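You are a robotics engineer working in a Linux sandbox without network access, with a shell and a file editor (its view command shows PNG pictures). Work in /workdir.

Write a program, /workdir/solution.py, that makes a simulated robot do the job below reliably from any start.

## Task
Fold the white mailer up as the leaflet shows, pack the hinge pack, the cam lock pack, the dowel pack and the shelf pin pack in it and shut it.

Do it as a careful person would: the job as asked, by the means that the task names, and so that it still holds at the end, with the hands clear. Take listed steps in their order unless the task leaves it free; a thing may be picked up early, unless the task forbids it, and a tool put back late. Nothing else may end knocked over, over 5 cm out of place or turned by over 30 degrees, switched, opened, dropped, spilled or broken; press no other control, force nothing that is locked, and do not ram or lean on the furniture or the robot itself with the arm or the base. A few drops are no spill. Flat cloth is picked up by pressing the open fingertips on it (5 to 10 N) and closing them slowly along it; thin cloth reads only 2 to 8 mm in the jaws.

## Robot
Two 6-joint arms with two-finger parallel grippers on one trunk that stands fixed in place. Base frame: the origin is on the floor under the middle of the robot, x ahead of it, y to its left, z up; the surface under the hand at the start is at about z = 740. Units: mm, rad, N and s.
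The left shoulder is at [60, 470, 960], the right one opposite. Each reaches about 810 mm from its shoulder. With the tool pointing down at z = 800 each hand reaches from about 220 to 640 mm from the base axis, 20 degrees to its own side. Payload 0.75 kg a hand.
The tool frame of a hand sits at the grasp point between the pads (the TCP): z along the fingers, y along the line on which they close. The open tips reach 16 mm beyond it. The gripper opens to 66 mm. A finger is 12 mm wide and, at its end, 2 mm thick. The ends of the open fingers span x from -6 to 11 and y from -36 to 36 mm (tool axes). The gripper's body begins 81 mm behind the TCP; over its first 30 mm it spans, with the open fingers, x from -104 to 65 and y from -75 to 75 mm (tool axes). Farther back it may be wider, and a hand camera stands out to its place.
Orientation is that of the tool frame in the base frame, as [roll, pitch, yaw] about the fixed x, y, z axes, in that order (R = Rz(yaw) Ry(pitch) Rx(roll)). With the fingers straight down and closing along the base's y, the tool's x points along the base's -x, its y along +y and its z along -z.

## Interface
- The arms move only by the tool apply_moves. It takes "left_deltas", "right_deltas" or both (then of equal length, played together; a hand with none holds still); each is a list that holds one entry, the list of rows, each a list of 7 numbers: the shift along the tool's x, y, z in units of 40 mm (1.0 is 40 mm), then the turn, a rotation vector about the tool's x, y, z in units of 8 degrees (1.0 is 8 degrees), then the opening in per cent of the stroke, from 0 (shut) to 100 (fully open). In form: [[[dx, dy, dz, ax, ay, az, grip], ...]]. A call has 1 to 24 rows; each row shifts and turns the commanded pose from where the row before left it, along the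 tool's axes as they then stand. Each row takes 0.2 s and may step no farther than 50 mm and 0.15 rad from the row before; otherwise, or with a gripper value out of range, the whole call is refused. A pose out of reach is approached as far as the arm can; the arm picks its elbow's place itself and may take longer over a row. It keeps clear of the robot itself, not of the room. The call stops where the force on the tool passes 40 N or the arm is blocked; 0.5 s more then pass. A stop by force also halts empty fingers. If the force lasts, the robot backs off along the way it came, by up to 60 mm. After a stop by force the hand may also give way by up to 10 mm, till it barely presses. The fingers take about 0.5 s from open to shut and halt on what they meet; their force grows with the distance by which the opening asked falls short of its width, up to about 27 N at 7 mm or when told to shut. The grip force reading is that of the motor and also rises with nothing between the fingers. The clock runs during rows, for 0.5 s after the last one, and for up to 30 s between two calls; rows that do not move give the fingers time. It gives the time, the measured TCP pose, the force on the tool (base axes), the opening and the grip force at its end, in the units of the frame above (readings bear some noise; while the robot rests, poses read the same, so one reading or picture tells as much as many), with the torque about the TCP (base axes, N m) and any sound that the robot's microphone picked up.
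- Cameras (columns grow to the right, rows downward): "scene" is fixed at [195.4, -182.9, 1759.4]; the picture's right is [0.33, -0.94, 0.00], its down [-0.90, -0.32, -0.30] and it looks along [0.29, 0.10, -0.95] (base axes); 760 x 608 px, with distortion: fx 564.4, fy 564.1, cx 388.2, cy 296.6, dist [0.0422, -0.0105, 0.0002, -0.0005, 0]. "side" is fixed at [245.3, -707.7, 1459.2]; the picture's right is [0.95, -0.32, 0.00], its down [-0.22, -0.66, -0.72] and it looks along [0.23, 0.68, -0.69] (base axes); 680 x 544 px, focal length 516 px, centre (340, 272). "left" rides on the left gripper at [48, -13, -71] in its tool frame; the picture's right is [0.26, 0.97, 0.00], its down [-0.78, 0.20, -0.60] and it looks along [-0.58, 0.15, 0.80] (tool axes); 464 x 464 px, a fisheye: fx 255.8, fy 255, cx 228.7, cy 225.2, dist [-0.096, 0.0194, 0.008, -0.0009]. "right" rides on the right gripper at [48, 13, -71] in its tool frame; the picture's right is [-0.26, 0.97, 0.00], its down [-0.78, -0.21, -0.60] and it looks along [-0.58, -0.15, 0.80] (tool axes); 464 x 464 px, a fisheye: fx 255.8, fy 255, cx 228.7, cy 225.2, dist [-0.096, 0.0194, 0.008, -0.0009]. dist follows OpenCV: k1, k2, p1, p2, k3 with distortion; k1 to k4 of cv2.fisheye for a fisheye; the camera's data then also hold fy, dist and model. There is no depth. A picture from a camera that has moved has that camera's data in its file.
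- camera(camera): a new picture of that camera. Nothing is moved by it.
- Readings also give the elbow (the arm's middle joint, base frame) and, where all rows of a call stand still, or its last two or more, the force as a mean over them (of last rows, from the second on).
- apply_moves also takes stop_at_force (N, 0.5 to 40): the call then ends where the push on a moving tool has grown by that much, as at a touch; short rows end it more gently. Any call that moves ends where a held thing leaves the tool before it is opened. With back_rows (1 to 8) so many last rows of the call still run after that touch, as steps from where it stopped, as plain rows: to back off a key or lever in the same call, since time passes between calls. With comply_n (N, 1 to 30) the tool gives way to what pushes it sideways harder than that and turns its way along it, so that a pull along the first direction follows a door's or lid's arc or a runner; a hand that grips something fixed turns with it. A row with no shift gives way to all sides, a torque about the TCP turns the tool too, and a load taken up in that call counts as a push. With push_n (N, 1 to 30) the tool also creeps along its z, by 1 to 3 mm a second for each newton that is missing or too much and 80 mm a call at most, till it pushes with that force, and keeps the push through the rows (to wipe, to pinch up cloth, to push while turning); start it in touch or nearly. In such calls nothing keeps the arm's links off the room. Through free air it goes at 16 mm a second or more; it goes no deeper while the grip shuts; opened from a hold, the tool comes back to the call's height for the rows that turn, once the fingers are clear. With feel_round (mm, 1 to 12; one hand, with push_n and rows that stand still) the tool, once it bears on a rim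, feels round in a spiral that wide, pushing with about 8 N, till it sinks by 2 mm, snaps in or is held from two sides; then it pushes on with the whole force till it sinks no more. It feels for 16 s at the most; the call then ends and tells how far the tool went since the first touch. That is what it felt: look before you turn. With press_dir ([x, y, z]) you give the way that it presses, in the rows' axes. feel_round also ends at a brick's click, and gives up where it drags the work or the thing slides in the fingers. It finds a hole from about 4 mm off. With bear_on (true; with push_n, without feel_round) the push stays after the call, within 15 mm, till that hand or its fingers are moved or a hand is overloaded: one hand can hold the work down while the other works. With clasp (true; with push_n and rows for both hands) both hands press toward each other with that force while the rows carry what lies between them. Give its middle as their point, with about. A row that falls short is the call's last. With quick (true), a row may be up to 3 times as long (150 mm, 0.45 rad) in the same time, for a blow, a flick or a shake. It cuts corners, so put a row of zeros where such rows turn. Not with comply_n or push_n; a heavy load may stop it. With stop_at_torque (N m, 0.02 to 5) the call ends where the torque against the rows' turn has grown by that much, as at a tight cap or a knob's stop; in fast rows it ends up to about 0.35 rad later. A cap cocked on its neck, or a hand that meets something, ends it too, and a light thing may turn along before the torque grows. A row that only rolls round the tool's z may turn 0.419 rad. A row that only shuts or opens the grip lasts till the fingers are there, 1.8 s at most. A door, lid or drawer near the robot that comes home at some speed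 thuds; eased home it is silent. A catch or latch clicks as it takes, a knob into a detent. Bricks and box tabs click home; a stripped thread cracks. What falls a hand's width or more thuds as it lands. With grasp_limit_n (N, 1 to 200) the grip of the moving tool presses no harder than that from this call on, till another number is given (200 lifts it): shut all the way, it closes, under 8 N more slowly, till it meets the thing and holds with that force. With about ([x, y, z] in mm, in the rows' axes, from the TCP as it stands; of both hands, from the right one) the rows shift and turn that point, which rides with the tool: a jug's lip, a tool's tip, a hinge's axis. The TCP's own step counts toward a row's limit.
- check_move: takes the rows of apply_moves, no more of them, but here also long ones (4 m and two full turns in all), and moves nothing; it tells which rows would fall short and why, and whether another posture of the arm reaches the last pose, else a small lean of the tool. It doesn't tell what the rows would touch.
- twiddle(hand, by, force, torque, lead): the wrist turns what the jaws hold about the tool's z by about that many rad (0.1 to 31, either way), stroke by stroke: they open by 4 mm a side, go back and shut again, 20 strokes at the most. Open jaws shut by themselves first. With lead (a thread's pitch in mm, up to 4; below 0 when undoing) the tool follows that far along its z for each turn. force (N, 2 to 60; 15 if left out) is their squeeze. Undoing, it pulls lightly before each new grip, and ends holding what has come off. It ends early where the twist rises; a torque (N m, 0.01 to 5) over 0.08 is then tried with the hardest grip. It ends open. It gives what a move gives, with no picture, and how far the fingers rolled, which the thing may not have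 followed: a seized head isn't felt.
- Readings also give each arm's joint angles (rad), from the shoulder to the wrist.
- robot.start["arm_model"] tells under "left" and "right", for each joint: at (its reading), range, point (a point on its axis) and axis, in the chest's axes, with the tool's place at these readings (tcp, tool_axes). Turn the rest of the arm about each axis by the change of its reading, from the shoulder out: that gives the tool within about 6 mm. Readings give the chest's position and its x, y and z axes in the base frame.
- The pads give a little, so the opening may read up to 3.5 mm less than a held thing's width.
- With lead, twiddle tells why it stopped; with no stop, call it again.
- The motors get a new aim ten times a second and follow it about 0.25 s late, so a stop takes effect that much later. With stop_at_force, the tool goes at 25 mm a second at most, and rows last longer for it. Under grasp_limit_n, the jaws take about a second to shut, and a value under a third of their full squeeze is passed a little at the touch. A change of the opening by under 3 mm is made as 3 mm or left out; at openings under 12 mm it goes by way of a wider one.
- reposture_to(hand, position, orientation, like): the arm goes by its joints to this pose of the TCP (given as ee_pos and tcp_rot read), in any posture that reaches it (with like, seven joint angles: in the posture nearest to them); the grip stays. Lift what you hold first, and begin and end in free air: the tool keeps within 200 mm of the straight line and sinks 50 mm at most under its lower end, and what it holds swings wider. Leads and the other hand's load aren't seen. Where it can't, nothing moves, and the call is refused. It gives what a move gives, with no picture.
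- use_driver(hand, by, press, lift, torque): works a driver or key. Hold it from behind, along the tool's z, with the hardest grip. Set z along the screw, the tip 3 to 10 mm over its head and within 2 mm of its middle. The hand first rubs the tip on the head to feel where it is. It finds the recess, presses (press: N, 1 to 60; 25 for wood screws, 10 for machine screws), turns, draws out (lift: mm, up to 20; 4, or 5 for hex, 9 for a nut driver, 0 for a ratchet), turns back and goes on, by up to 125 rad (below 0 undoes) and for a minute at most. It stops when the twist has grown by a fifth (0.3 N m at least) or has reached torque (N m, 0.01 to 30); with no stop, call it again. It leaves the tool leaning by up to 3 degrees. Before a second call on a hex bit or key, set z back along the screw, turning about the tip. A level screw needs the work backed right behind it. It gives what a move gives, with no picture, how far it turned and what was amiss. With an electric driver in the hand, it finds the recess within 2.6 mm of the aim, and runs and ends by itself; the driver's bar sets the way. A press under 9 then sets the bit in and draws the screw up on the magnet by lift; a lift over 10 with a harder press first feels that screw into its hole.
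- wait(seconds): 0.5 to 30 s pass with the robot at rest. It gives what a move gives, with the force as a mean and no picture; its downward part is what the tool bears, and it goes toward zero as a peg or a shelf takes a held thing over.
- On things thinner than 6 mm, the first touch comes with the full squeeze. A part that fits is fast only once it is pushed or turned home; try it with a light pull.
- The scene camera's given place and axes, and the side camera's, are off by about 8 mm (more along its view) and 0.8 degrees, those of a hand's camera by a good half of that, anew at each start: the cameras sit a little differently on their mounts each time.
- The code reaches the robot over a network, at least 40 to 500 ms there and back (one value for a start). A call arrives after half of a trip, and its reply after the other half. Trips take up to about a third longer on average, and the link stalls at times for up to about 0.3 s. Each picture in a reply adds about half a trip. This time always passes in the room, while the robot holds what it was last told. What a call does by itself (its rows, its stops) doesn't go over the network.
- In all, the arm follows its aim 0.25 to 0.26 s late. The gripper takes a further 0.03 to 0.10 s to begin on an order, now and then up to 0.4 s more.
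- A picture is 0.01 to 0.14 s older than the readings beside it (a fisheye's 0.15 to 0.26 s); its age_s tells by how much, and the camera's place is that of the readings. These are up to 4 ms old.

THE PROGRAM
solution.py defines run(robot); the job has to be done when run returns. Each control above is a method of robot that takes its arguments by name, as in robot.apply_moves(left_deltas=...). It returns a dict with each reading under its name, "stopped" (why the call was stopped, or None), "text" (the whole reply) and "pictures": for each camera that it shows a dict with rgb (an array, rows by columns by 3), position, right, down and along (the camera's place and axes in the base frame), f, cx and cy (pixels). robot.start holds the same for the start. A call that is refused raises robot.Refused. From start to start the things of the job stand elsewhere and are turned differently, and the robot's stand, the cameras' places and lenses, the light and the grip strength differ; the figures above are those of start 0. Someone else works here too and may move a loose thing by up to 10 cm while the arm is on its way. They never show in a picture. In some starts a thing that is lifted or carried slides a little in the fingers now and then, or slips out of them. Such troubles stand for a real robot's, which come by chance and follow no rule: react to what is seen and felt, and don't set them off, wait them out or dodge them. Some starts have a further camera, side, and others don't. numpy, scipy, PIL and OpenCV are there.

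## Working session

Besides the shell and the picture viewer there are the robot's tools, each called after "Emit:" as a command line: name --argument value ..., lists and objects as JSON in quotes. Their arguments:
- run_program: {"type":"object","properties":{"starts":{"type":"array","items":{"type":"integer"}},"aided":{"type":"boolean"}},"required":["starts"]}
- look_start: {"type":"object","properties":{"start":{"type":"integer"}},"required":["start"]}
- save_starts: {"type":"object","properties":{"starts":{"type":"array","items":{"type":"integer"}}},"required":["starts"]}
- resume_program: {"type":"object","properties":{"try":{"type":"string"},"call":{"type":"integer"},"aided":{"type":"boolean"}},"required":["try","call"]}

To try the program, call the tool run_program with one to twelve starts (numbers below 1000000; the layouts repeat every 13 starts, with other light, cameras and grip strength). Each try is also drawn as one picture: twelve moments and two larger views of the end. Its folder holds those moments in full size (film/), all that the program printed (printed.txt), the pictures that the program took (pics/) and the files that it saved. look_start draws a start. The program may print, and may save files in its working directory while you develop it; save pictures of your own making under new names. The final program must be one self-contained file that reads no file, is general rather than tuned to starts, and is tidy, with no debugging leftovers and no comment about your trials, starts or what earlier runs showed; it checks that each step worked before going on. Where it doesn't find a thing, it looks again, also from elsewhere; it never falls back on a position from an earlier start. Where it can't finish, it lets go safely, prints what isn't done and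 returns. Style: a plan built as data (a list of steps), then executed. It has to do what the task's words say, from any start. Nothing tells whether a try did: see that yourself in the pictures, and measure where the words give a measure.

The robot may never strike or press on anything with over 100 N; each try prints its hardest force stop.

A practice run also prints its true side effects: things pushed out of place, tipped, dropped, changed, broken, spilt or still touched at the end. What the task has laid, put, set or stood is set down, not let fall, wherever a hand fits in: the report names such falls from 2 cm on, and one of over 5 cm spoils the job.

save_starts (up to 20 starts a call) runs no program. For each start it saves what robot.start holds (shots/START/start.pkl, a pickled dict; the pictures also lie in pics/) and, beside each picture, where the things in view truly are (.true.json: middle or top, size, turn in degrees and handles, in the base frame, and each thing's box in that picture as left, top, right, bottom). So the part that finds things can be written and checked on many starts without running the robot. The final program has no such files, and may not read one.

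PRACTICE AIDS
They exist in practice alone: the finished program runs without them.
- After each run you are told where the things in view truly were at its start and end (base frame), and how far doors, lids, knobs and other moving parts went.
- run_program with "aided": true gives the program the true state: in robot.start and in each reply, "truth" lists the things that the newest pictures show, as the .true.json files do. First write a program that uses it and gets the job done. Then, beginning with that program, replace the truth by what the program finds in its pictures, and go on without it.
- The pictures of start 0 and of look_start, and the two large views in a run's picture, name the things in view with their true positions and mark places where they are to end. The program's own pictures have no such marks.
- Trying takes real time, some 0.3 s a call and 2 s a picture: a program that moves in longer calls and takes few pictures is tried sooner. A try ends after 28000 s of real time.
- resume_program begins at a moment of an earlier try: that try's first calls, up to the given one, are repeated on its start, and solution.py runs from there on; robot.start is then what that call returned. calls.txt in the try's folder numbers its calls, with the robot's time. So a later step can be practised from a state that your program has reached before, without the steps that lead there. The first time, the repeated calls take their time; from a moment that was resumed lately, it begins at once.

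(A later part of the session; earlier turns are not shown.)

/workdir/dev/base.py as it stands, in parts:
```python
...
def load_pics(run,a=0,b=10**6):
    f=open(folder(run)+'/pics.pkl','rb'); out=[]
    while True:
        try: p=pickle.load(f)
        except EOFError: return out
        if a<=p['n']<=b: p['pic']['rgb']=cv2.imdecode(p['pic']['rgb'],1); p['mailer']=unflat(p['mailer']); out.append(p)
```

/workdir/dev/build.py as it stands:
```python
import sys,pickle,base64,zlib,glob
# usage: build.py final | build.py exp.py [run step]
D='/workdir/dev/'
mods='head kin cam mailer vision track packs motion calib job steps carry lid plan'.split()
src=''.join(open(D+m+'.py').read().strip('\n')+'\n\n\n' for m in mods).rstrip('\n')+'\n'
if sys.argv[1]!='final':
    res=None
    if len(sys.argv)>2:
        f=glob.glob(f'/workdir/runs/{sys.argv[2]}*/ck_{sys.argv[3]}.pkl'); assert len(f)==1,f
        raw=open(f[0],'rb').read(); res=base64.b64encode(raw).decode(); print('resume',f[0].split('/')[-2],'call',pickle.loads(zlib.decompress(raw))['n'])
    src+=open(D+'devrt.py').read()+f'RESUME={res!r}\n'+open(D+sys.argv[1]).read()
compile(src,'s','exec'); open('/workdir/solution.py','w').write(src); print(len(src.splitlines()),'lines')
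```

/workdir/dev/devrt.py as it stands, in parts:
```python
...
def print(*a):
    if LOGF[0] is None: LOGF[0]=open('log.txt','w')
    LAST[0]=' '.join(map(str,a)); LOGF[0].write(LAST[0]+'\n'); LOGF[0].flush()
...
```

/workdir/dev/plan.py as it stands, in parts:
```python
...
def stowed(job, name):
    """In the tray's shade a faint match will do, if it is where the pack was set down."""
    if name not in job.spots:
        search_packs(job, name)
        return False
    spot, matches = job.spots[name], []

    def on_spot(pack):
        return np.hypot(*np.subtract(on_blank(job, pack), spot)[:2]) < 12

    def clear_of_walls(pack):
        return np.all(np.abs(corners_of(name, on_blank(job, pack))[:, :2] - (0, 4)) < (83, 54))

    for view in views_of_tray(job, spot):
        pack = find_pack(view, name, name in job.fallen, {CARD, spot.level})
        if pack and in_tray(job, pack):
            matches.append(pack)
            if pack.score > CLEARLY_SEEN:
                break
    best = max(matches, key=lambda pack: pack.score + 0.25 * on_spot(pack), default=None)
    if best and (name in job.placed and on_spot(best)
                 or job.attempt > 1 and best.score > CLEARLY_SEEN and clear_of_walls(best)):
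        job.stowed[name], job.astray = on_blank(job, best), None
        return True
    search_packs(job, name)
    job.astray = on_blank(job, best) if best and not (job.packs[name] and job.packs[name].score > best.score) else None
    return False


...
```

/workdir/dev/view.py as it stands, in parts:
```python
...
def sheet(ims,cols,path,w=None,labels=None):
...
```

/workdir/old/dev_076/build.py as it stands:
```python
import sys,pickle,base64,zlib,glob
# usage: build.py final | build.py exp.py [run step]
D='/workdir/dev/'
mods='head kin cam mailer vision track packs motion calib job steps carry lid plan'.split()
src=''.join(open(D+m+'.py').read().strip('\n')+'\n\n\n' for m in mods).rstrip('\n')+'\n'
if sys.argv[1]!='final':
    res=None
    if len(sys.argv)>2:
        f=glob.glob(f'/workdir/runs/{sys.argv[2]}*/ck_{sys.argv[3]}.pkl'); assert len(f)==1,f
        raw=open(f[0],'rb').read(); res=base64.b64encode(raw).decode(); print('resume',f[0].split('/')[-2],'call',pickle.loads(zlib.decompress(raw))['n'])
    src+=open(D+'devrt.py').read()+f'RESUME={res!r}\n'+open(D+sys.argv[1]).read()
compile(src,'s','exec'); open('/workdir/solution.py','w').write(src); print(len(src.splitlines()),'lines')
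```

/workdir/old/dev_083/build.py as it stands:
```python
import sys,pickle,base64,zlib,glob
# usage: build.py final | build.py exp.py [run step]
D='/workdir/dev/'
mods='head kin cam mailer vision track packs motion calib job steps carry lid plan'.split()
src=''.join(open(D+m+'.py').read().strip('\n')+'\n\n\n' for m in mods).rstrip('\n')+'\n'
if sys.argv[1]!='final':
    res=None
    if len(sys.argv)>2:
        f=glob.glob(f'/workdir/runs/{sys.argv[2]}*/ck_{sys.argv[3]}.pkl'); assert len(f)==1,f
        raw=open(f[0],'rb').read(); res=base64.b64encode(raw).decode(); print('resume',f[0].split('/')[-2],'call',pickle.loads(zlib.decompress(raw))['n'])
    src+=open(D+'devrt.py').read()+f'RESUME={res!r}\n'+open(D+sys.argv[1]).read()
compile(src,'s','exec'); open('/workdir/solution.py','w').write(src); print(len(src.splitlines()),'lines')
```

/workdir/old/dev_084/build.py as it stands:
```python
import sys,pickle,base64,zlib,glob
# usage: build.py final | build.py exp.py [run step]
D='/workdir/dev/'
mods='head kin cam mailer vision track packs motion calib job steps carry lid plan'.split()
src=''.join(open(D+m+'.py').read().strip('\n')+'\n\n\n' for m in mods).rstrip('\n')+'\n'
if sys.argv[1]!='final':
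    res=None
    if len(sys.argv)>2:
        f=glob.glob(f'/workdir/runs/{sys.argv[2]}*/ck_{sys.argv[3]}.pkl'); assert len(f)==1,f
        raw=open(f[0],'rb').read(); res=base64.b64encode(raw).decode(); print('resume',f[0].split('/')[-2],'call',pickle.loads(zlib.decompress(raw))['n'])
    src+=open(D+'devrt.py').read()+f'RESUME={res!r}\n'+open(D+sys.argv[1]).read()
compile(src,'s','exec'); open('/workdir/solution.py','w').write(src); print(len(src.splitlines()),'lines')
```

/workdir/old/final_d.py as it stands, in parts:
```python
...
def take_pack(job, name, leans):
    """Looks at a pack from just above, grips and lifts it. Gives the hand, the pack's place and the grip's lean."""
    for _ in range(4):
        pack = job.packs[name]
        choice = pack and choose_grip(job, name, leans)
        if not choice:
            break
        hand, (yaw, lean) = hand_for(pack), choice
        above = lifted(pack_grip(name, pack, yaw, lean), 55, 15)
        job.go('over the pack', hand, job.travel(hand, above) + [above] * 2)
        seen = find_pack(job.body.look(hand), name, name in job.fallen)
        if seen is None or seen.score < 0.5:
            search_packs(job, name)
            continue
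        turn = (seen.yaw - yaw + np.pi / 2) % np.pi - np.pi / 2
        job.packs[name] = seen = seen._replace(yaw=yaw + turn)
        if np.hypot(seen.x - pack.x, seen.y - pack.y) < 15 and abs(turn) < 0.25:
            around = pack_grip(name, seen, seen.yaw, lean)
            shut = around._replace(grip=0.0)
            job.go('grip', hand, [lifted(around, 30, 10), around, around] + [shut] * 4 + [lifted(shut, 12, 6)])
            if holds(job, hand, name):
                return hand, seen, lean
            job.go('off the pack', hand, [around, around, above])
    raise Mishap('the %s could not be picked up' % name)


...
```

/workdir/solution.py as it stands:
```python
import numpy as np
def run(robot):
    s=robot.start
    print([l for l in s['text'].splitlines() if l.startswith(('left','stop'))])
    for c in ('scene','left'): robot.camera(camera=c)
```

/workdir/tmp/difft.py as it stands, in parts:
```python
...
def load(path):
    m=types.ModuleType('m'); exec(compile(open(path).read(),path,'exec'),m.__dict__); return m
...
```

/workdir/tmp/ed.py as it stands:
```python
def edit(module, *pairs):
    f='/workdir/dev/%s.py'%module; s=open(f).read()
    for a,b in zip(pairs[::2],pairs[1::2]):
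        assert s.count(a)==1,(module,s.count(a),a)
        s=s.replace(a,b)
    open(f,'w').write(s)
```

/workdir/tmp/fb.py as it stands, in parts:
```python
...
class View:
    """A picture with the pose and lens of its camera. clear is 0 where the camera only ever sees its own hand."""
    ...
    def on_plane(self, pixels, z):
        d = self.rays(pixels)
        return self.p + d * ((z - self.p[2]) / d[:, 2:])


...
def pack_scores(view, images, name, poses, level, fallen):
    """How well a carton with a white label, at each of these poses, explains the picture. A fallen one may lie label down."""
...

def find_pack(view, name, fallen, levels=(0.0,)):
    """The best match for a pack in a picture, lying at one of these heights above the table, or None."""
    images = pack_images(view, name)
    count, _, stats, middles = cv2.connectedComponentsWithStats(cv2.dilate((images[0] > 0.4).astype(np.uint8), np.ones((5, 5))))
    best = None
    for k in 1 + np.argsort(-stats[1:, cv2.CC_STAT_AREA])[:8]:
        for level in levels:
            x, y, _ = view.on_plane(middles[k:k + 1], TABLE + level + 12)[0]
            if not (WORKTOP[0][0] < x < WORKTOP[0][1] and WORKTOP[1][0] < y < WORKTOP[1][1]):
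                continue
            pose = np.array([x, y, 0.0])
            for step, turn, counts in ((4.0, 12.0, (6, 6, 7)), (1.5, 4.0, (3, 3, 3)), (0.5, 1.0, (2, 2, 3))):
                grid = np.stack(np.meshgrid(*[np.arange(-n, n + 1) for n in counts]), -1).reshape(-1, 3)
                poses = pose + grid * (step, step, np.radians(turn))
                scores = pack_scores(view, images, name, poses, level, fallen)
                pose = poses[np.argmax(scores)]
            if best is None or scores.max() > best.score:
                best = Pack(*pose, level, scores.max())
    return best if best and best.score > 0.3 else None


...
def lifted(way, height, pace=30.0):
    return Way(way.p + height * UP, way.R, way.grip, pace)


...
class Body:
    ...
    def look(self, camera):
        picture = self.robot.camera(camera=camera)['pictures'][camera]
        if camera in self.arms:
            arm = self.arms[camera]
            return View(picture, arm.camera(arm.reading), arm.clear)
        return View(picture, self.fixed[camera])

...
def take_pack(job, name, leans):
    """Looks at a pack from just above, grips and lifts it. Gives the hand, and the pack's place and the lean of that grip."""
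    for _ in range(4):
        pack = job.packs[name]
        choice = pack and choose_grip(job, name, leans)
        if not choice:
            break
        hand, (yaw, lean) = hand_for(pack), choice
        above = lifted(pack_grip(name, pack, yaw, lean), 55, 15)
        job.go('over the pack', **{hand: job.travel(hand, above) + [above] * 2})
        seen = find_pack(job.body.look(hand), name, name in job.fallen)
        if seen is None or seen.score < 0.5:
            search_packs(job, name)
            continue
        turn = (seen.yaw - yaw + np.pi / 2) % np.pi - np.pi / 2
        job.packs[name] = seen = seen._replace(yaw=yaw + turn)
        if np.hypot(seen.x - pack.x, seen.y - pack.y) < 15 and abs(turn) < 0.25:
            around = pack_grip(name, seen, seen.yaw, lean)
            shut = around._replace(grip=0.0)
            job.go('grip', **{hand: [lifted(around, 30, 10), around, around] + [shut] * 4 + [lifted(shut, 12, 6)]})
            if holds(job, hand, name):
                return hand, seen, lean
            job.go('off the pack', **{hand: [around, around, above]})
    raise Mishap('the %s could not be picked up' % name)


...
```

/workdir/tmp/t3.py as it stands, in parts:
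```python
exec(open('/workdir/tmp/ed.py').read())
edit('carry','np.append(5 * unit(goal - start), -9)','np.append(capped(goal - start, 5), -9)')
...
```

```bash
cd /workdir; python3 - <<'E'
exec(open('tmp/ed.py').read())
edit('packs',
'''def find_pack(view, name, fallen, levels=(0.0,)):
    """The best match for a pack in a picture, lying at one of these heights above the table, or None."""
''','''def find_pack(view, name, fallen, levels=(0.0,), hint=None):
    """The best match for a pack in a picture, lying at one of these heights above the table, or None.
    It is sought round each patch of its colour and, since glare can wash that out, where it is expected."""
''',
'''    best = None
    for k in 1 + np.argsort(-stats[1:, cv2.CC_STAT_AREA])[:8]:
        for level in levels:
            x, y, _ = view.on_plane(middles[k:k + 1], TABLE + level + 12)[0]
            if not (WORKTOP[0][0] < x < WORKTOP[0][1] and WORKTOP[1][0] < y < WORKTOP[1][1]):
                continue
            pose = np.array([x, y, 0.0])
            for step, turn, counts in ((4.0, 12.0, (6, 6, 7)), (1.5, 4.0, (3, 3, 3)), (0.5, 1.0, (2, 2, 3))):
                grid = np.stack(np.meshgrid(*[np.arange(-n, n + 1) for n in counts]), -1).reshape(-1, 3)
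                poses = pose + grid * (step, step, np.radians(turn))
                scores = pack_scores(view, images, name, poses, level, fallen)
                pose = poses[np.argmax(scores)]
            if best is None or scores.max() > best.score:
                best = Pack(*pose, level, scores.max())
''','''    seeds = [Pack(*view.on_plane(middles[k:k + 1], TABLE + level + 12)[0, :2], 0.0, level)
             for k in 1 + np.argsort(-stats[1:, cv2.CC_STAT_AREA])[:8] for level in levels]
    best = None
    for seed in seeds + ([hint] if hint else []):
        if not (WORKTOP[0][0] < seed.x < WORKTOP[0][1] and WORKTOP[1][0] < seed.y < WORKTOP[1][1]):
            continue
        pose = np.array(seed[:3])
        for step, turn, counts in ((4.0, 12.0, (6, 6, 7)), (1.5, 4.0, (3, 3, 3)), (0.5, 1.0, (2, 2, 3))):
            grid = np.stack(np.meshgrid(*[np.arange(-n, n + 1) for n in counts]), -1).reshape(-1, 3)
            poses = pose + grid * (step, step, np.radians(turn))
            scores = pack_scores(view, images, name, poses, seed.level, fallen)
            pose = poses[np.argmax(scores)]
        if best is None or scores.max() > best.score:
            best = Pack(*pose, seed.level, scores.max())
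''')
E
cat > tmp/ev2.py <<'E'
exec(open('/workdir/dev/base.py').read())
S=pickle.load(open('tmp/set.pkl','rb')); rng=np.random.default_rng(0); R=[]
for s in S:
    v=View(s['pic'],s['pose'])
    for name,(c,yaw,tilt) in s['T'].items():
        c=np.array(c,float)
        if abs(c[1])<130 and s['late'] or tilt or s['tag']=='see' and s['cam'] in HANDS: continue
        close=s['cam'] in HANDS and np.linalg.norm(v.p-c)<175
        if not close and (s['late'] or s['cam'] in HANDS or s['tag']=='see'): continue
        out=[]
        for hint in (None,Pack(c[0]+rng.normal(0,2),c[1]+rng.normal(0,2),np.radians(yaw+rng.normal(0,2)))):
            p=find_pack(v,name,False,hint=hint); out+=[p.score,np.hypot(p.x-c[0],p.y-c[1])] if p else [0,999]
        R.append((s['run'],s['n'],'close' if close else s['cam'],name,*out))
for name in PACKS:
  for kind in('scene','side','close'):
    X=np.array([r[4:] for r in R if r[2]==kind and r[3]==name])
    if len(X): print(name[:5],kind,len(X),'plain',np.percentile(X[:,0],[0,10,50]),'bad',(X[:,1]>8).sum(),'hint',np.percentile(X[:,2],[0,10,50]),'bad',(X[:,3]>8).sum())
for r in R:
    if r[4]<0.56 and r[2]!='side': print(r[:4],np.round(r[4:],2))
E
time python3 tmp/ev2.py
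```

```text
hinge scene 45 plain [0.41 0.61 0.78] bad 0 hint [0.41 0.61 0.78] bad 0
hinge side 7 plain [0.   0.   0.51] bad 2 hint [0.   0.   0.51] bad 2
hinge close 41 plain [0.32 0.73 0.95] bad 2 hint [0.4  0.73 0.96] bad 0
cam l scene 45 plain [0.54 0.88 1.07] bad 0 hint [0.54 0.88 1.07] bad 0
cam l side 7 plain [0.   0.   0.74] bad 2 hint [0.   0.   0.74] bad 2
cam l close 40 plain [0.72 0.83 0.94] bad 0 hint [0.72 0.83 0.94] bad 0
dowel scene 45 plain [0.   0.57 1.03] bad 1 hint [0.38 0.57 1.03] bad 0
dowel side 7 plain [0.  0.  0.8] bad 3 hint [0.  0.  0.8] bad 2
dowel close 43 plain [0.84 0.96 1.11] bad 0 hint [0.84 0.96 1.11] bad 0
shelf scene 45 plain [0.   0.92 1.08] bad 2 hint [0.63 0.92 1.08] bad 0
shelf side 7 plain [0.   0.   0.41] bad 2 hint [0.   0.   0.41] bad 2
shelf close 40 plain [0.92 1.02 1.12] bad 0 hint [0.92 1.02 1.12] bad 0
('073_start33', 50, 'close', 'hinge pack') [ 0.32 24.85  0.4   3.49]
('073_start34', 41, 'scene', 'dowel pack') [0.55 0.43 0.55 0.3 ]
('073_start39', 41, 'scene', 'dowel pack') [0.5  3.47 0.5  3.47]
('073_start39', 56, 'scene', 'dowel pack') [0.5  3.45 0.5  3.45]
('073_start41', 41, 'scene', 'dowel pack') [0.38 3.51 0.38 3.58]
('073_start42', 64, 'scene', 'hinge pack') [0.56 2.29 0.56 2.29]
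('083_start46', 50, 'close', 'hinge pack') [ 0.34 17.58  0.49  3.93]
('083_start48', 57, 'scene', 'dowel pack') [  0.   999.     0.48   6.86]
('088_start123', 41, 'scene', 'hinge pack') [0.41 3.11 0.41 3.39]
('088_start123', 41, 'scene', 'cam lock pack') [0.54 2.33 0.54 2.33]
('088_start123', 41, 'scene', 'shelf pin pack') [  0.   999.     0.63   1.12]
('088_start123', 76, 'scene', 'hinge pack') [0.41 3.14 0.41 3.49]
('088_start123', 76, 'scene', 'shelf pin pack') [  0.   999.     0.7    1.24]
real	1m15.934s
user	1m11.743s
sys	0m4.621s
```

```bash
cd /workdir; python3 dev/pr.py 073_start33 40 66 | cut -c1-100 | grep -v "carry\|let go\|set down\|off the"; python3 - <<'E'
exec(open('/workdir/dev/base.py').read())
P=[p for r in('073_start33','083_start46') for p in load_pics(r,41,62) if p['cam']=='left']
print([(p['n'],np.round(find_pack(View(p['pic'],p['pose']),'hinge pack',False) or 0,2)) for p in P])
sheet([p['pic']['rgb'] for p in P],len(P),'tmp/s.png',300,[p['n'] for p in P])
E
```

```text
== 073_start33
42 over the pack | l [-399 124 60] e[-1 0 -2] F[-1 1 2] o66 M[331 -77 741] -79 t0 
44 grip | l [-402 120 18] e[-1 -2 -1] F[1 -1 -4] o44 M[331 -77 741] -79 t0 
49 over the pack | l [-332 195 59] e[2 2 -3] F[1 0 2] o60 M[331 -77 741] -79 t0 
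51 grip | l [-335 192 16] e[-1 -1 -3] F[0 -1 -4] o39 M[331 -77 741] -79 t0 
56 over the pack | r [293 -78 60] e[1 0 -2] F[0 1 3] o58 M[331 -77 741] -79 t0 
58 grip | r [292 -80 17] e[0 -3 -2] F[0 0 -3] o36 M[331 -77 741] -79 t0 
 see 68 c0.53 M(330 -78 -78) off(-1 -1 0.7) 
@2 make room: call 68, 113 s, attempts 1 h:(420 399 -70 s0.78)T[423 401 751] c:(520 342 -80 s1.13)T[
[(43, array([369.31, 339.13,  -1.24,   0.  ,   0.76])), (50, array([408.5 , 380.83,   0.35,   0.  ,   0.32])), (43, array([369.85, 338.16,  -1.24,   0.  ,   0.86])), (50, array([439.18, 393.13,   0.44,   0.  ,   0.34]))]
```

View /workdir/tmp/s.png

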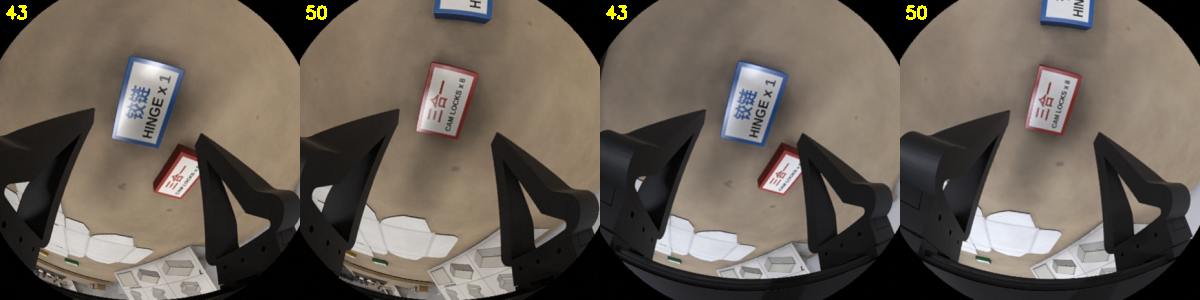

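```bash
cd /workdir; python3 - <<'E'
exec(open('tmp/ed.py').read())
edit('carry',
"seen = find_pack(job.body.look(hand), name, name in job.fallen)","seen = find_pack(job.body.look(hand), name, name in job.fallen, hint=pack)",
"job.go('off the pack', hand, [around, around, above])","job.go('off the pack', hand, [lifted(around, 12)] * 3 + [above])")
edit('plan',
'''        pack = find_pack(view, name, name in job.fallen, {CARD, spot.level})
''','''        expected = Pack(*job.mailer.at((spot.x, spot.y, 0))[:2], job.mailer.yaw + np.pi / 2, spot.level)
        pack = find_pack(view, name, name in job.fallen, {CARD, spot.level}, expected)
''')
E
sed -n 352,392p runs/087_start113/calls.txt | awk '{printf "%s ", $1":"$2":"substr($4,1,3)} END{print ""}'; python3 dev/pr.py 088_start113 @16 12 | cut -c1-150
```

```text
352:1040.0:wai 353:1045.2:app 354:1050.9:app 355:1055.8:app 356:1057.5:app 357:1057.7:cam 358:1058.1:cam 359:1058.4:cam 360:1063.4:app 361:1064.5:app 362:1065.7:app 363:1066.8:app 364:1067.7:app 365:1072.7:app 366:1074.2:app 367:1075.7:app 368:1076.9:app 369:1078.2:app 370:1079.7:app 371:1081.2:app 372:1082.3:rep 373:1083.6:app 374:1084.9:app 375:1087.2:app 376:1090.1:app 377:1091.0:rep 378:1092.4:app 379:1092.6:cam 380:1093.0:cam 381:1093.3:cam 382:1098.5:app 383:1099.7:app 384:1100.8:app 385:1102.0:app 386:1103.0:app 387:1108.4:app 388:1111.1:app 389:1112.9:app 390:1114.4:app 391:1115.7:app 392:1117.6:app 
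== 088_start113
358 beside the wall | l [-95 -13 79] e[0 2 2] F[-2 -2 2] o0 M[374 2 741] -90 t0 back=89 front=91 lbe=90 lfe=90 li=87 lw=94 lo=90 lt=92 flap=52
359 pin the wall | l [-94 -13 75] e[1 2 3] F[-2 -2 2] o0 M[374 2 741] -90 t0 back=89 front=91 lbe=90 lfe=90 li=87 lw=94 lo=90 lt=92 flap=52
360 pin the wall | l [-92 -12 70] e[2 3 3] F[0 0 2] o0 M[374 2 741] -90 t0 back=89 front=91 lbe=90 lfe=90 li=87 lw=94 lo=90 lt=92 flap=52
361 pin the wall | l [-95 -16 62] e[-1 -1 -1] F[0 1 5] o0 M[374 2 741] -90 t0 back=89 front=91 lbe=90 lfe=90 li=87 lw=94 lo=90 lt=92 flap=52
362 pin the wall | l [-95 -16 62] e[-1 -1 -1] F[3 4 18] o0 M[374 2 742] -90 t0 back=89 front=91 lbe=90 lfe=90 li=87 lw=94 lo=90 lt=92 flap=52
363 over the flap | r [-28 59 198] e[-2 1 2] F[1 0 1] o42 M[374 3 742] -90 t0 back=89 front=91 lbe=90 lfe=90 li=87 lw=94 lo=90 lt=92 flap=52
364 steer the flap in | r [-24 35 180] e[4 4 4] F[-8 7 3] o42 M[374 3 742] -90 t0 back=90 front=91 lbe=90 lfe=90 li=87 lw=94 lo=90 lt=92 lid=8 flap=66
365 steer the flap in | r [-26 17 162] e[2 2 -1] F[-5 5 5] o42 M[373 3 742] -90 t0 front=91 lbe=90 lfe=90 li=87 lw=94 lo=90 lt=92 lid=15 rw=94 flap=86
366 steer the flap in | r [-27 -3 142] e[1 -4 -6] F[-5 4 4] o42 M[373 3 742] -90 t0 front=91 lbe=90 lfe=90 li=87 lw=94 lo=90 lt=92 lid=28 rw=94 flap=9
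367 steer the flap in | r [-30 -15 128] e[-2 -6 -3] F[-5 4 4] o42 M[373 3 741] -90 t0 front=91 lbe=90 lfe=90 li=87 lw=94 lo=90 lt=92 lid=36 rw=94 flap
368 steer the flap in | r [-30 -15 116] e[-2 0 1] F[1 -2 5] o42 M[373 3 741] -90 t0 front=91 lbe=90 lfe=90 li=87 lw=94 lo=90 lt=92 lid=40 rw=94 flap=1
369 steer the flap in | r [-27 -8 104] e[1 9 -1] F[-4 1 2] o42 M[373 3 741] -90 t0 back=91 front=91 lbe=90 lfe=90 li=87 lw=94 lo=90 lt=92 lid=43 flap=
```

```bash
cd /workdir; python3 dev/build.py final; awk 'length>120' solution.py; wc -l solution.py; python3 -c "import ast;ast.parse(open('solution.py').read())"; diff old/final_d.py solution.py
```

```text
2021 lines
2021 solution.py
674,675c674,676
< def find_pack(view, name, fallen, levels=(0.0,)):
<     """The best match for a pack in a picture, lying at one of these heights above the table, or None."""
---
> def find_pack(view, name, fallen, levels=(0.0,), hint=None):
>     """The best match for a pack in a picture, lying at one of these heights above the table, or None.
>     It is sought round each patch of its colour and, since glare can wash that out, where it is expected."""
678a680,681
>     seeds = [Pack(*view.on_plane(middles[k:k + 1], TABLE + level + 12)[0, :2], 0.0, level)
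>              for k in 1 + np.argsort(-stats[1:, cv2.CC_STAT_AREA])[:8] for level in levels]
680,692c683,693
<     for k in 1 + np.argsort(-stats[1:, cv2.CC_STAT_AREA])[:8]:
<         for level in levels:
<             x, y, _ = view.on_plane(middles[k:k + 1], TABLE + level + 12)[0]
<             if not (WORKTOP[0][0] < x < WORKTOP[0][1] and WORKTOP[1][0] < y < WORKTOP[1][1]):
<                 continue
<             pose = np.array([x, y, 0.0])
<             for step, turn, counts in ((4.0, 12.0, (6, 6, 7)), (1.5, 4.0, (3, 3, 3)), (0.5, 1.0, (2, 2, 3))):
<                 grid = np.stack(np.meshgrid(*[np.arange(-n, n + 1) for n in counts]), -1).reshape(-1, 3)
<                 poses = pose + grid * (step, step, np.radians(turn))
<                 scores = pack_scores(view, images, name, poses, level, fallen)
<                 pose = poses[np.argmax(scores)]
<             if best is None or scores.max() > best.score:
<                 best = Pack(*pose, level, scores.max())
---
>     for seed in seeds + ([hint] if hint else []):
>         if not (WORKTOP[0][0] < seed.x < WORKTOP[0][1] and WORKTOP[1][0] < seed.y < WORKTOP[1][1]):
>             continue
>         pose = np.array(seed[:3])
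>         for step, turn, counts in ((4.0, 12.0, (6, 6, 7)), (1.5, 4.0, (3, 3, 3)), (0.5, 1.0, (2, 2, 3))):
>             grid = np.stack(np.meshgrid(*[np.arange(-n, n + 1) for n in counts]), -1).reshape(-1, 3)
>             poses = pose + grid * (step, step, np.radians(turn))
>             scores = pack_scores(view, images, name, poses, seed.level, fallen)
>             pose = poses[np.argmax(scores)]
>         if best is None or scores.max() > best.score:
>             best = Pack(*pose, seed.level, scores.max())
1589c1590
<         seen = find_pack(job.body.look(hand), name, name in job.fallen)
---
>         seen = find_pack(job.body.look(hand), name, name in job.fallen, hint=pack)
1601c1602
<             job.go('off the pack', hand, [around, around, above])
---
>             job.go('off the pack', hand, [lifted(around, 12)] * 3 + [above])
1941c1942,1943
<         pack = find_pack(view, name, name in job.fallen, {CARD, spot.level})
---
>         expected = Pack(*job.mailer.at((spot.x, spot.y, 0))[:2], job.mailer.yaw + np.pi / 2, spot.level)
>         pack = find_pack(view, name, name in job.fallen, {CARD, spot.level}, expected)
```

Emit:
run_program --starts '[123,120]'

```text
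start 123: the program ran to its end; ended at 1134 s after 433 calls; force stops 0; side effects: none; picture: runs/090_start123/film.png
truly, at the start (base frame, mm): white mailer middle [357.0, -32.0, 741.0], turned -115.0 degrees; hinge pack middle [526.0, 344.0, 751.0], turned -166.0 degrees; white mailer inside top [361.0, -34.0, 743.0], turned -115.0 degrees; cam lock pack middle [401.0, 339.0, 749.0], turned 7.0 degrees; dowel pack middle [488.0, -304.0, 749.0], turned -102.0 degrees; shelf pin pack middle [260.0, -329.0, 748.0], turned 141.0 degrees; white mailer right back ear middle [382.0, -177.0, 741.0], turned to 0.0 degrees (shut 90.0, open 0.0); white mailer back wall middle [435.0, -69.0, 741.0], turned to -0.0 degrees (shut 90.0, open 0.0); white mailer right outer wall middle [302.0, -148.0, 741.0], turned to -0.0 degrees (shut 90.0, open 0.0); white mailer right lid wing middle [465.0, -204.0, 741.0], turned to 0.0 degrees (shut 90.0, open 0.0); white mailer left front ear middle [332.0, 112.0, 741.0], turned to -0.0 degrees (shut 90.0, open 0.0); white mailer right wall top middle [288.0, -177.0, 741.0], turned to 0.0 degrees (shut 90.0, open 0.0); white mailer lid middle [511.0, -105.0, 741.0], turned to -0.0 degrees (shut 90.0, open 0.0); white mailer right inner wall middle [275.0, -207.0, 741.0], turned to 0.0 degrees (shut 90.0, open 0.0); white mailer left outer wall middle [412.0, 84.0, 741.0], turned to -0.0 degrees (shut 90.0, open 0.0); white mailer left wall top middle [426.0, 113.0, 741.0], turned to 0.0 degrees (shut 90.0, open 0.0)
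truly, at the end (base frame, mm): white mailer middle [373.0, 3.0, 741.0], turned -90.0 degrees; white mailer inside top [377.0, 3.0, 743.0], turned -90.0 degrees; dowel pack middle [374.0, -29.0, 752.0], turned -1.0 degrees; shelf pin pack middle [372.0, -29.0, 769.0], turned 0.0 degrees; white mailer right wall top middle [373.0, -92.0, 800.0], turned to 92.6 degrees (shut 90.0, open 0.0); white mailer left wall top middle [372.0, 99.0, 800.0], turned to 90.6 degrees (shut 90.0, open 0.0); white mailer right outer wall middle [373.0, -95.0, 771.0], turned to 89.5 degrees (shut 90.0, open 0.0); white mailer left outer wall middle [372.0, 102.0, 771.0], turned to 89.5 degrees (shut 90.0, open 0.0); white mailer right front ear middle [342.0, -92.0, 770.0], turned to 89.5 degrees (shut 90.0, open 0.0); white mailer left front ear middle [341.0, 98.0, 770.0], turned to 89.5 degrees (shut 90.0, open 0.0); white mailer right inner wall middle [373.0, -88.0, 771.0], turned to 86.7 degrees (shut 90.0, open 0.0); white mailer right lid wing middle [374.0, -83.0, 777.0], turned to 92.1 degrees (shut 90.0, open 0.0); white mailer left inner wall middle [372.0, 95.0, 771.0], turned to 88.7 degrees (shut 90.0, open 0.0); white mailer left lid wing middle [373.0, 89.0, 777.0], turned to 93.7 degrees (shut 90.0, open 0.0); white mailer right back ear middle [404.0, -92.0, 769.0], turned to 89.5 degrees (shut 90.0, open 0.0); white mailer left back ear middle [403.0, 99.0, 769.0], turned to 89.5 degrees (shut 90.0, open 0.0)
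truly, parts that move: white mailer right back ear turns from 90 (shut) to 0 (open) degrees: 0 at the start, -1 to 131.5 on the way, 89.5 at the end; white mailer back wall turns from 90 (shut) to 0 (open) degrees: -0 at the start, -0 to 91.3 on the way, 90.9 at the end; white mailer right outer wall turns from 90 (shut) to 0 (open) degrees: -0 at the start, -0 to 90.4 on the way, 89.5 at the end; white mailer right lid wing turns from 90 (shut) to 0 (open) degrees: 0 at the start, 0 to 157 on the way, 92.1 at the end; white mailer left front ear turns from 90 (shut) to 0 (open) degrees: -0 at the start, -37 to 137.2 on the way, 89.5 at the end; white mailer right wall top turns from 90 (shut) to 0 (open) degrees: 0 at the start, 0 to 99.2 on the way, 92.6 at the end; white mailer lid turns from 90 (shut) to 0 (open) degrees: -0 at the start, -9.9 to 90.7 on the way, 90.7 at the end; white mailer right inner wall turns from 90 (shut) to 0 (open) degrees: 0 at the start, 0 to 107.7 on the way, 86.7 at the end
The mailer is folded, packed and shut.

start 120: the program ran to its end; ended at 1208 s after 417 calls; force stops 0; side effects: none; picture: runs/090_start120/film.png
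truly, at the start (base frame, mm): white mailer middle [356.0, -55.0, 741.0], turned -76.0 degrees; hinge pack middle [509.0, 297.0, 751.0], turned -142.0 degrees; white mailer inside top [360.0, -54.0, 743.0], turned -76.0 degrees; cam lock pack middle [251.0, 288.0, 749.0], turned -109.0 degrees; dowel pack middle [251.0, -309.0, 749.0], turned 49.0 degrees; shelf pin pack middle [548.0, -317.0, 748.0], turned -9.0 degrees; white mailer right inner wall middle [402.0, -243.0, 741.0], turned to 0.0 degrees (shut 90.0, open 0.0); white mailer right wall top middle [394.0, -212.0, 741.0], turned to 0.0 degrees (shut 90.0, open 0.0); white mailer right outer wall middle [386.0, -180.0, 741.0], turned to -0.0 degrees (shut 90.0, open 0.0); white mailer left inner wall middle [310.0, 132.0, 741.0], turned to 0.0 degrees (shut 90.0, open 0.0); white mailer left wall top middle [317.0, 101.0, 741.0], turned to 0.0 degrees (shut 90.0, open 0.0); white mailer left outer wall middle [325.0, 69.0, 741.0], turned to -0.0 degrees (shut 90.0, open 0.0); white mailer right front ear middle [302.0, -192.0, 741.0], turned to -0.0 degrees (shut 90.0, open 0.0); white mailer left back ear middle [409.0, 81.0, 741.0], turned to 0.0 degrees (shut 90.0, open 0.0); white mailer right back ear middle [467.0, -151.0, 741.0], turned to 0.0 degrees (shut 90.0, open 0.0); white mailer left front ear middle [245.0, 41.0, 741.0], turned to -0.0 degrees (shut 90.0, open 0.0)
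truly, at the end (base frame, mm): white mailer middle [372.0, -3.0, 741.0], turned -88.0 degrees; hinge pack middle [368.0, 27.0, 754.0], turned 2.0 degrees; white mailer inside top [376.0, -3.0, 743.0], turned -88.0 degrees; cam lock pack middle [371.0, 29.0, 774.0], turned 1.0 degrees; dowel pack middle [377.0, -35.0, 752.0], turned -177.0 degrees; shelf pin pack middle [379.0, -37.0, 769.0], turned 3.0 degrees; white mailer right wall top middle [375.0, -98.0, 800.0], turned to 92.1 degrees (shut 90.0, open 0.0); white mailer left wall top middle [369.0, 92.0, 801.0], turned to 89.2 degrees (shut 90.0, open 0.0); white mailer right outer wall middle [375.0, -101.0, 771.0], turned to 89.5 degrees (shut 90.0, open 0.0); white mailer left outer wall middle [369.0, 96.0, 771.0], turned to 89.5 degrees (shut 90.0, open 0.0); white mailer right front ear middle [343.0, -99.0, 770.0], turned to 89.5 degrees (shut 90.0, open 0.0); white mailer left front ear middle [337.0, 91.0, 770.0], turned to 89.5 degrees (shut 90.0, open 0.0); white mailer right inner wall middle [375.0, -94.0, 771.0], turned to 87.2 degrees (shut 90.0, open 0.0); white mailer left inner wall middle [369.0, 89.0, 772.0], turned to 90.1 degrees (shut 90.0, open 0.0); white mailer right lid wing middle [375.0, -88.0, 777.0], turned to 95.3 degrees (shut 90.0, open 0.0); white mailer left lid wing middle [370.0, 83.0, 777.0], turned to 94.4 degrees (shut 90.0, open 0.0)
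truly, parts that move: white mailer right inner wall turns from 90 (shut) to 0 (open) degrees: 0 at the start, 0 to 109.9 on the way, 87.2 at the end; white mailer right wall top turns from 90 (shut) to 0 (open) degrees: 0 at the start, 0 to 97.9 on the way, 92.1 at the end; white mailer right outer wall turns from 90 (shut) to 0 (open) degrees: -0 at the start, -0 to 90.4 on the way, 89.5 at the end; white mailer left inner wall turns from 90 (shut) to 0 (open) degrees: 0 at the start, 0 to 109.8 on the way, 90.1 at the end; white mailer left wall top turns from 90 (shut) to 0 (open) degrees: 0 at the start, -0.9 to 97.7 on the way, 89.2 at the end; white mailer left outer wall turns from 90 (shut) to 0 (open) degrees: -0 at the start, -0.3 to 90.4 on the way, 89.5 at the end; white mailer right front ear turns from 90 (shut) to 0 (open) degrees: -0 at the start, -17.2 to 138.1 on the way, 89.5 at the end; white mailer left back ear turns from 90 (shut) to 0 (open) degrees: 0 at the start, -7.5 to 133.9 on the way, 89.5 at the end
The mailer is folded, packed and shut.
```

```bash
cd /workdir; cat dev/lid.py; cat dev/plan.py
```

```text
# ---------------------------------------------------------------- shutting the lid
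def lean_lid_back(job, hand):
    """A lid that leans forward would jam its wing on the side wall."""
    side = job.side(hand)

    def before(angle, force=0.0, pace=10.0):
        point, normal = on_panel('lid', {**job.mailer.folds, 'lid': angle}, 70, LID_CREASE + 66, 1.0)
        return side.way(point, leaning(70, heading(-32)), -BACK, pace=pace, press=-normal, force=force)

    first = before(job.fold('lid') + 16, pace=20)
    job.go('lean the lid back', hand,
           job.toward(hand, backed(first, 110, 40)) + [first, before(0, 1.5)] + [before(-14, 3)] * 5)
    job.go('off the lid', hand, [before(0), first, backed(first, 110)])
    job.mailer = job.mailer.folded({'lid': 0.0})


def bend_wing(job, hand):
    """Pushes a wing of the lid so far round that it springs back to square."""
    side = job.side(hand)

    def behind(angle, force, pace=9.0):
        lid = job.fold('lid') + force * np.interp(angle, (0, 40, 100, 160), (2.6, 1.6, 0.0, -2.9))
        folds = {**job.mailer.folds, 'lid': lid, 'right wing': angle}
        reach, height = np.interp(angle, (100, 150), (39, 42)), np.interp(angle, (75, 120), (58, 66))
        point, normal = on_panel('right wing', folds, WING_CREASE + reach, LID_CREASE + height)
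        turn = np.interp(angle, (-26, 10, 160), (8, -26, -34))
        return side.way(point, leaning(70, heading(turn)), -BACK, pace=pace, press=normal, force=force)

    first, upto = job.fold(hand + ' wing') - 26, 159 + 4 * job.attempt
    hold_front(job, OTHER[hand])
    if job.fold('lid') > 5 and job.fold(hand + ' wing') < 12:
        lean_lid_back(job, hand)
    job.go('behind the wing', hand, job.toward(hand, backed(behind(first, 0), 70, 40)) + [behind(first, 0, 20)])
    job.go('bend the wing', hand, [behind(a, 3.0) for a in (0, 25, 50, 75, 100, 120, 140, upto) if a > first])
    job.dwell(6)
    job.go('ease off', hand, [behind(a, 0, 14) for a in (140, 115, 90, 70)]
           + [backed(behind(70, 0), 70), job.ready(hand)])
    off_front(job, OTHER[hand])


def bend_flap(job, hand):
    """Pinches the tuck flap by its corner and turns it over."""
    side, first = job.side(hand), job.fold('flap')

    def pinch(angle, grip=0.0, pace=10.0):
        folds = {**job.mailer.folds, 'flap': angle}
        point, along = on_panel('flap', folds, 54, FLAP_CREASE + 17, 0.0)[0], Mailer(0, 0, 0, folds).along(BACK, 'flap')
        return side.way(point, 0.47 * along + 0.88 * OUT, along, grip, pace=pace)

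    hold_front(job, OTHER[hand])
    job.go('pinch the flap', hand,
           job.toward(hand, backed(pinch(first, 40), 100, 30)) + [pinch(first, 40, 15)] * 2 + [pinch(first)] * 3)
    job.go('bend the flap', hand, [pinch(a, pace=20) for a in (20, 40, 60, 80, 94 + 4 * job.attempt) if a > first])
    job.dwell(4)
    job.go('ease off', hand, [pinch(a, pace=30) for a in (75, 52)] + [pinch(52, 24)] * 3)
    job.go('off the flap', hand, [backed(pinch(52, 24), 70, 15)] + job.away(hand, pinch(52)))
    off_front(job, OTHER[hand])


def tuck_lid(job, hand, x=-28.0):
    """The jaws go over the lid's front crease: one finger steers the tuck flap in, the other brings the lid down."""
    side = job.side(hand)

    def jaws(point, finger, lean, grip, push):
        wrist = leaning(lean, -BACK) + 0.3 * OUT
        way = side.way(point, wrist, np.cross(wrist, leaning(90 + lean, -BACK)), grip, finger, 7.0)
        return way._replace(push=side.axes @ (0.0, *push))

    def on_flap(lid, flap, push=(0.0, 0.0)):
        point = on_panel('flap', {'back': 90, 'lid': lid, 'flap': flap}, x, FLAP_CREASE + 29)[0]
        lean = lid - np.degrees(np.arccos((29 * np.sin(np.radians(flap)) + 2) / 42))
        return jaws(point, -BACK, max(lean, 0), 42.0, push)

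    def on_lid(lid, lean, grip, force):
        point, normal = on_panel('lid', {'back': 90, 'lid': lid}, x, FLAP_CREASE - 40)
        return jaws(point, BACK, lean, grip, force * normal[1:])

    pin_wall(job, OTHER[hand])
    first = on_flap(job.fold('lid'), job.fold('flap'))
    over = lifted(first, 22, 30)
    beside = over._replace(p=over.p + side.axes @ (190, -20, 0))
    job.go('over the flap', hand, job.toward(hand, beside) + [over, lifted(first, 6, 10)])
    job.follow('steer the flap in', hand, [on_flap(*pose) for pose in (
        (10, 68), (18, 77, (0, -1)), (27, 86, (0, -2)), (36, 95, (0, -2)), (44, 104, (2, -3)), (50, 112, (3, -3)),
        (55, 117, (3, -3)), (60, 118, (3, -3)), (65, 116, (3, -3)), (69, 112, (2, -3))) if pose[0] > job.fold('lid')])
    job.follow('bring the lid down', hand,
               [on_lid(70, 20, 54, 5), on_lid(71, 16, 66, 6), on_lid(76, 10, 66, 7), on_lid(80, 6, 66, 8)])
    job.go('off the lid', hand, [lifted(job.here(hand), 6, 4), lifted(job.here(hand), 75, 12), job.ready(hand)])
    job.let_go(OTHER[hand])


def press_lid(job, hand):
    """Presses the lid flush with the walls, then gives it time to show whether it stays there."""
    side, lid = job.side(hand), job.fold('lid')

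    def on_lid(angle, force):
        point = on_panel('lid', {'back': 90, 'lid': angle}, 20, FLAP_CREASE - 16)[0]
        return side.way(point, leaning(12, OUT), -BACK, pace=6, press=-UP, force=force)

    job.go('over the lid', hand, job.toward(hand, lifted(on_lid(lid, 0), 40)) + [lifted(on_lid(lid, 0), 6, 12)])
    job.follow('press the lid home', hand,
               [on_lid(angle, force + job.attempt) for angle, force in ((82, 2), (87, 3), (90, 4), (90.5, 4))])
    job.dwell(8)
    job.go('off the lid', hand, [lifted(job.here(hand), 4, 4), lifted(job.here(hand), 60, 20), job.ready(hand)])
    job.dwell(10)

# ---------------------------------------------------------------- checking
def mailer_found(job):
    return job.mailer is not None


def packs_found(job):
    return all(job.packs.get(name) for name in PACKS)


def room_made(job):
    search_packs(job, *PACKS)
    job.observe()
    return all(lies_aside(job, name) for name in PACKS)


def folded(job, folds):
    """folds: for each crease that has been worked on, the angle to hope for and the least that will do."""
    job.observe({name: usual for name, (usual, _) in folds.items()})
    return all(least is None or job.fold(name) >= least for name, (_, least) in folds.items())


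def latched(job, hand):
    """The narrow top of a rolled wall hardly shows, so the folds on both sides of it are judged together."""
    wall = [hand + part for part in (' outer', ' top', ' inner', ' front ear', ' back ear')]
    square = dict.fromkeys(wall + ['front', 'back'], 90.0)
    job.observe(square)
    if job.fold(wall[0]) < 84 or job.fold(wall[1]) + job.fold(wall[2]) < 164:
        return False
    job.mailer = job.mailer.folded(square)
    job.locked.update(square)
    return True


def stowed(job, name):
    """In the tray's shade a faint match will do, if it is where the pack was set down."""
    if name not in job.spots:
        search_packs(job, name)
        return False
    spot, matches = job.spots[name], []

    def on_spot(pack):
        return np.hypot(*np.subtract(on_blank(job, pack), spot)[:2]) < 12

    def clear_of_walls(pack):
        return np.all(np.abs(corners_of(name, on_blank(job, pack))[:, :2] - (0, 4)) < (83, 54))

    for view in views_of_tray(job, spot):
        expected = Pack(*job.mailer.at((spot.x, spot.y, 0))[:2], job.mailer.yaw + np.pi / 2, spot.level)
        pack = find_pack(view, name, name in job.fallen, {CARD, spot.level}, expected)
        if pack and in_tray(job, pack):
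            matches.append(pack)
            if pack.score > CLEARLY_SEEN:
                break
    best = max(matches, key=lambda pack: pack.score + 0.25 * on_spot(pack), default=None)
    if best and (name in job.placed and on_spot(best)
                 or job.attempt > 1 and best.score > CLEARLY_SEEN and clear_of_walls(best)):
        job.stowed[name], job.astray = on_blank(job, best), None
        return True
    search_packs(job, name)
    job.astray = on_blank(job, best) if best and not (job.packs[name] and job.packs[name].score > best.score) else None
    return False


# ---------------------------------------------------------------- the plan
# A step: what it does, where the mailer has to lie for it, the action and the check, each with its arguments.
Step = namedtuple('Step', 'what place action check')
ATTEMPTS = 4
PLAN = [
    Step('find the mailer', None, (calibrate,), (mailer_found,)),
    Step('find the packs', None, (search_packs, *PACKS), (packs_found,)),
    Step('make room', None, (make_room,), (room_made,)),
    Step('raise the front wall', ASKEW, (raise_front, 'left'),
         (folded, {'front': (48, 30), 'left front ear': (18, None)})),
    Step('set the front wall upright', ASKEW, (set_front, 'left'),
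         (folded, {'front': (84, 76), 'left front ear': (-18, None)})),
    Step('raise the back wall', ASKEW, (raise_back, 'right'), (folded, {'back': (82, 72), 'lid': (9, None)})),
    *[Step('turn the %s ears in' % hand, SQUARE, (turn_ears, hand),
           (folded, {hand + ' front ear': (80, 62), hand + ' back ear': (80, 62),
                     'front': (80, None), 'back': (78, None)})) for hand in HANDS],
    *[Step('roll the %s side wall' % hand, SQUARE, (roll_side, hand), (latched, hand)) for hand in HANDS],
    *[Step('pack the ' + name, SQUARE, (stow_pack, name), (stowed, name)) for name in PACKS],
    Step('fold the left wing', SQUARE, (bend_wing, 'left'), (folded, {'left wing': (95, 88)})),
    Step('fold the tuck flap', SQUARE, (bend_flap, 'right'), (folded, {'flap': (52, 42)})),
    Step('fold the right wing', SQUARE, (bend_wing, 'right'), (folded, {'right wing': (95, 88)})),
    Step('tuck the lid in', None, (tuck_lid, 'right'), (folded, {'lid': (80, 68), 'flap': (98, None)})),
    Step('press the lid shut', None, (press_lid, 'right'), (folded, {'lid': (90, 88), 'flap': (90, None)})),
]


def has_worked(job, step):
    check, *wanted = step.check
    try:
        return check(job, *wanted)
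    except Mishap:
        job.retreat()
        return check(job, *wanted)


def carry_out(job, step):
    """Tries a step till its check holds."""
    action, *arguments = step.action
    for job.attempt in range(ATTEMPTS):
        try:
            if step.place:
                bring_mailer(job, step.place)
            action(job, *arguments)
        except Mishap as mishap:
            print('Trouble while trying to %s: %s.' % (step.what, mishap))
            job.retreat()
        if has_worked(job, step):
            return
    raise Unfinished('it did not work in %d attempts' % ATTEMPTS)


def run(robot):
    """Carries out the plan. Where it cannot be finished, the hands let go and what is left is printed."""
    job = Job(robot)
    for number, step in enumerate(PLAN):
        try:
            carry_out(job, step)
        except Exception as trouble:
            with suppress(Mishap):
                job.retreat()
            print('Could not %s: %s.' % (step.what, trouble))
            print('Not done: %s.' % '; '.join(step.what for step in PLAN[number:]))
            return
    print('The mailer is folded, packed and shut.')
```

```bash
cd /workdir; cp solution.py old/final_e.py
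```

```text
(no output)
```

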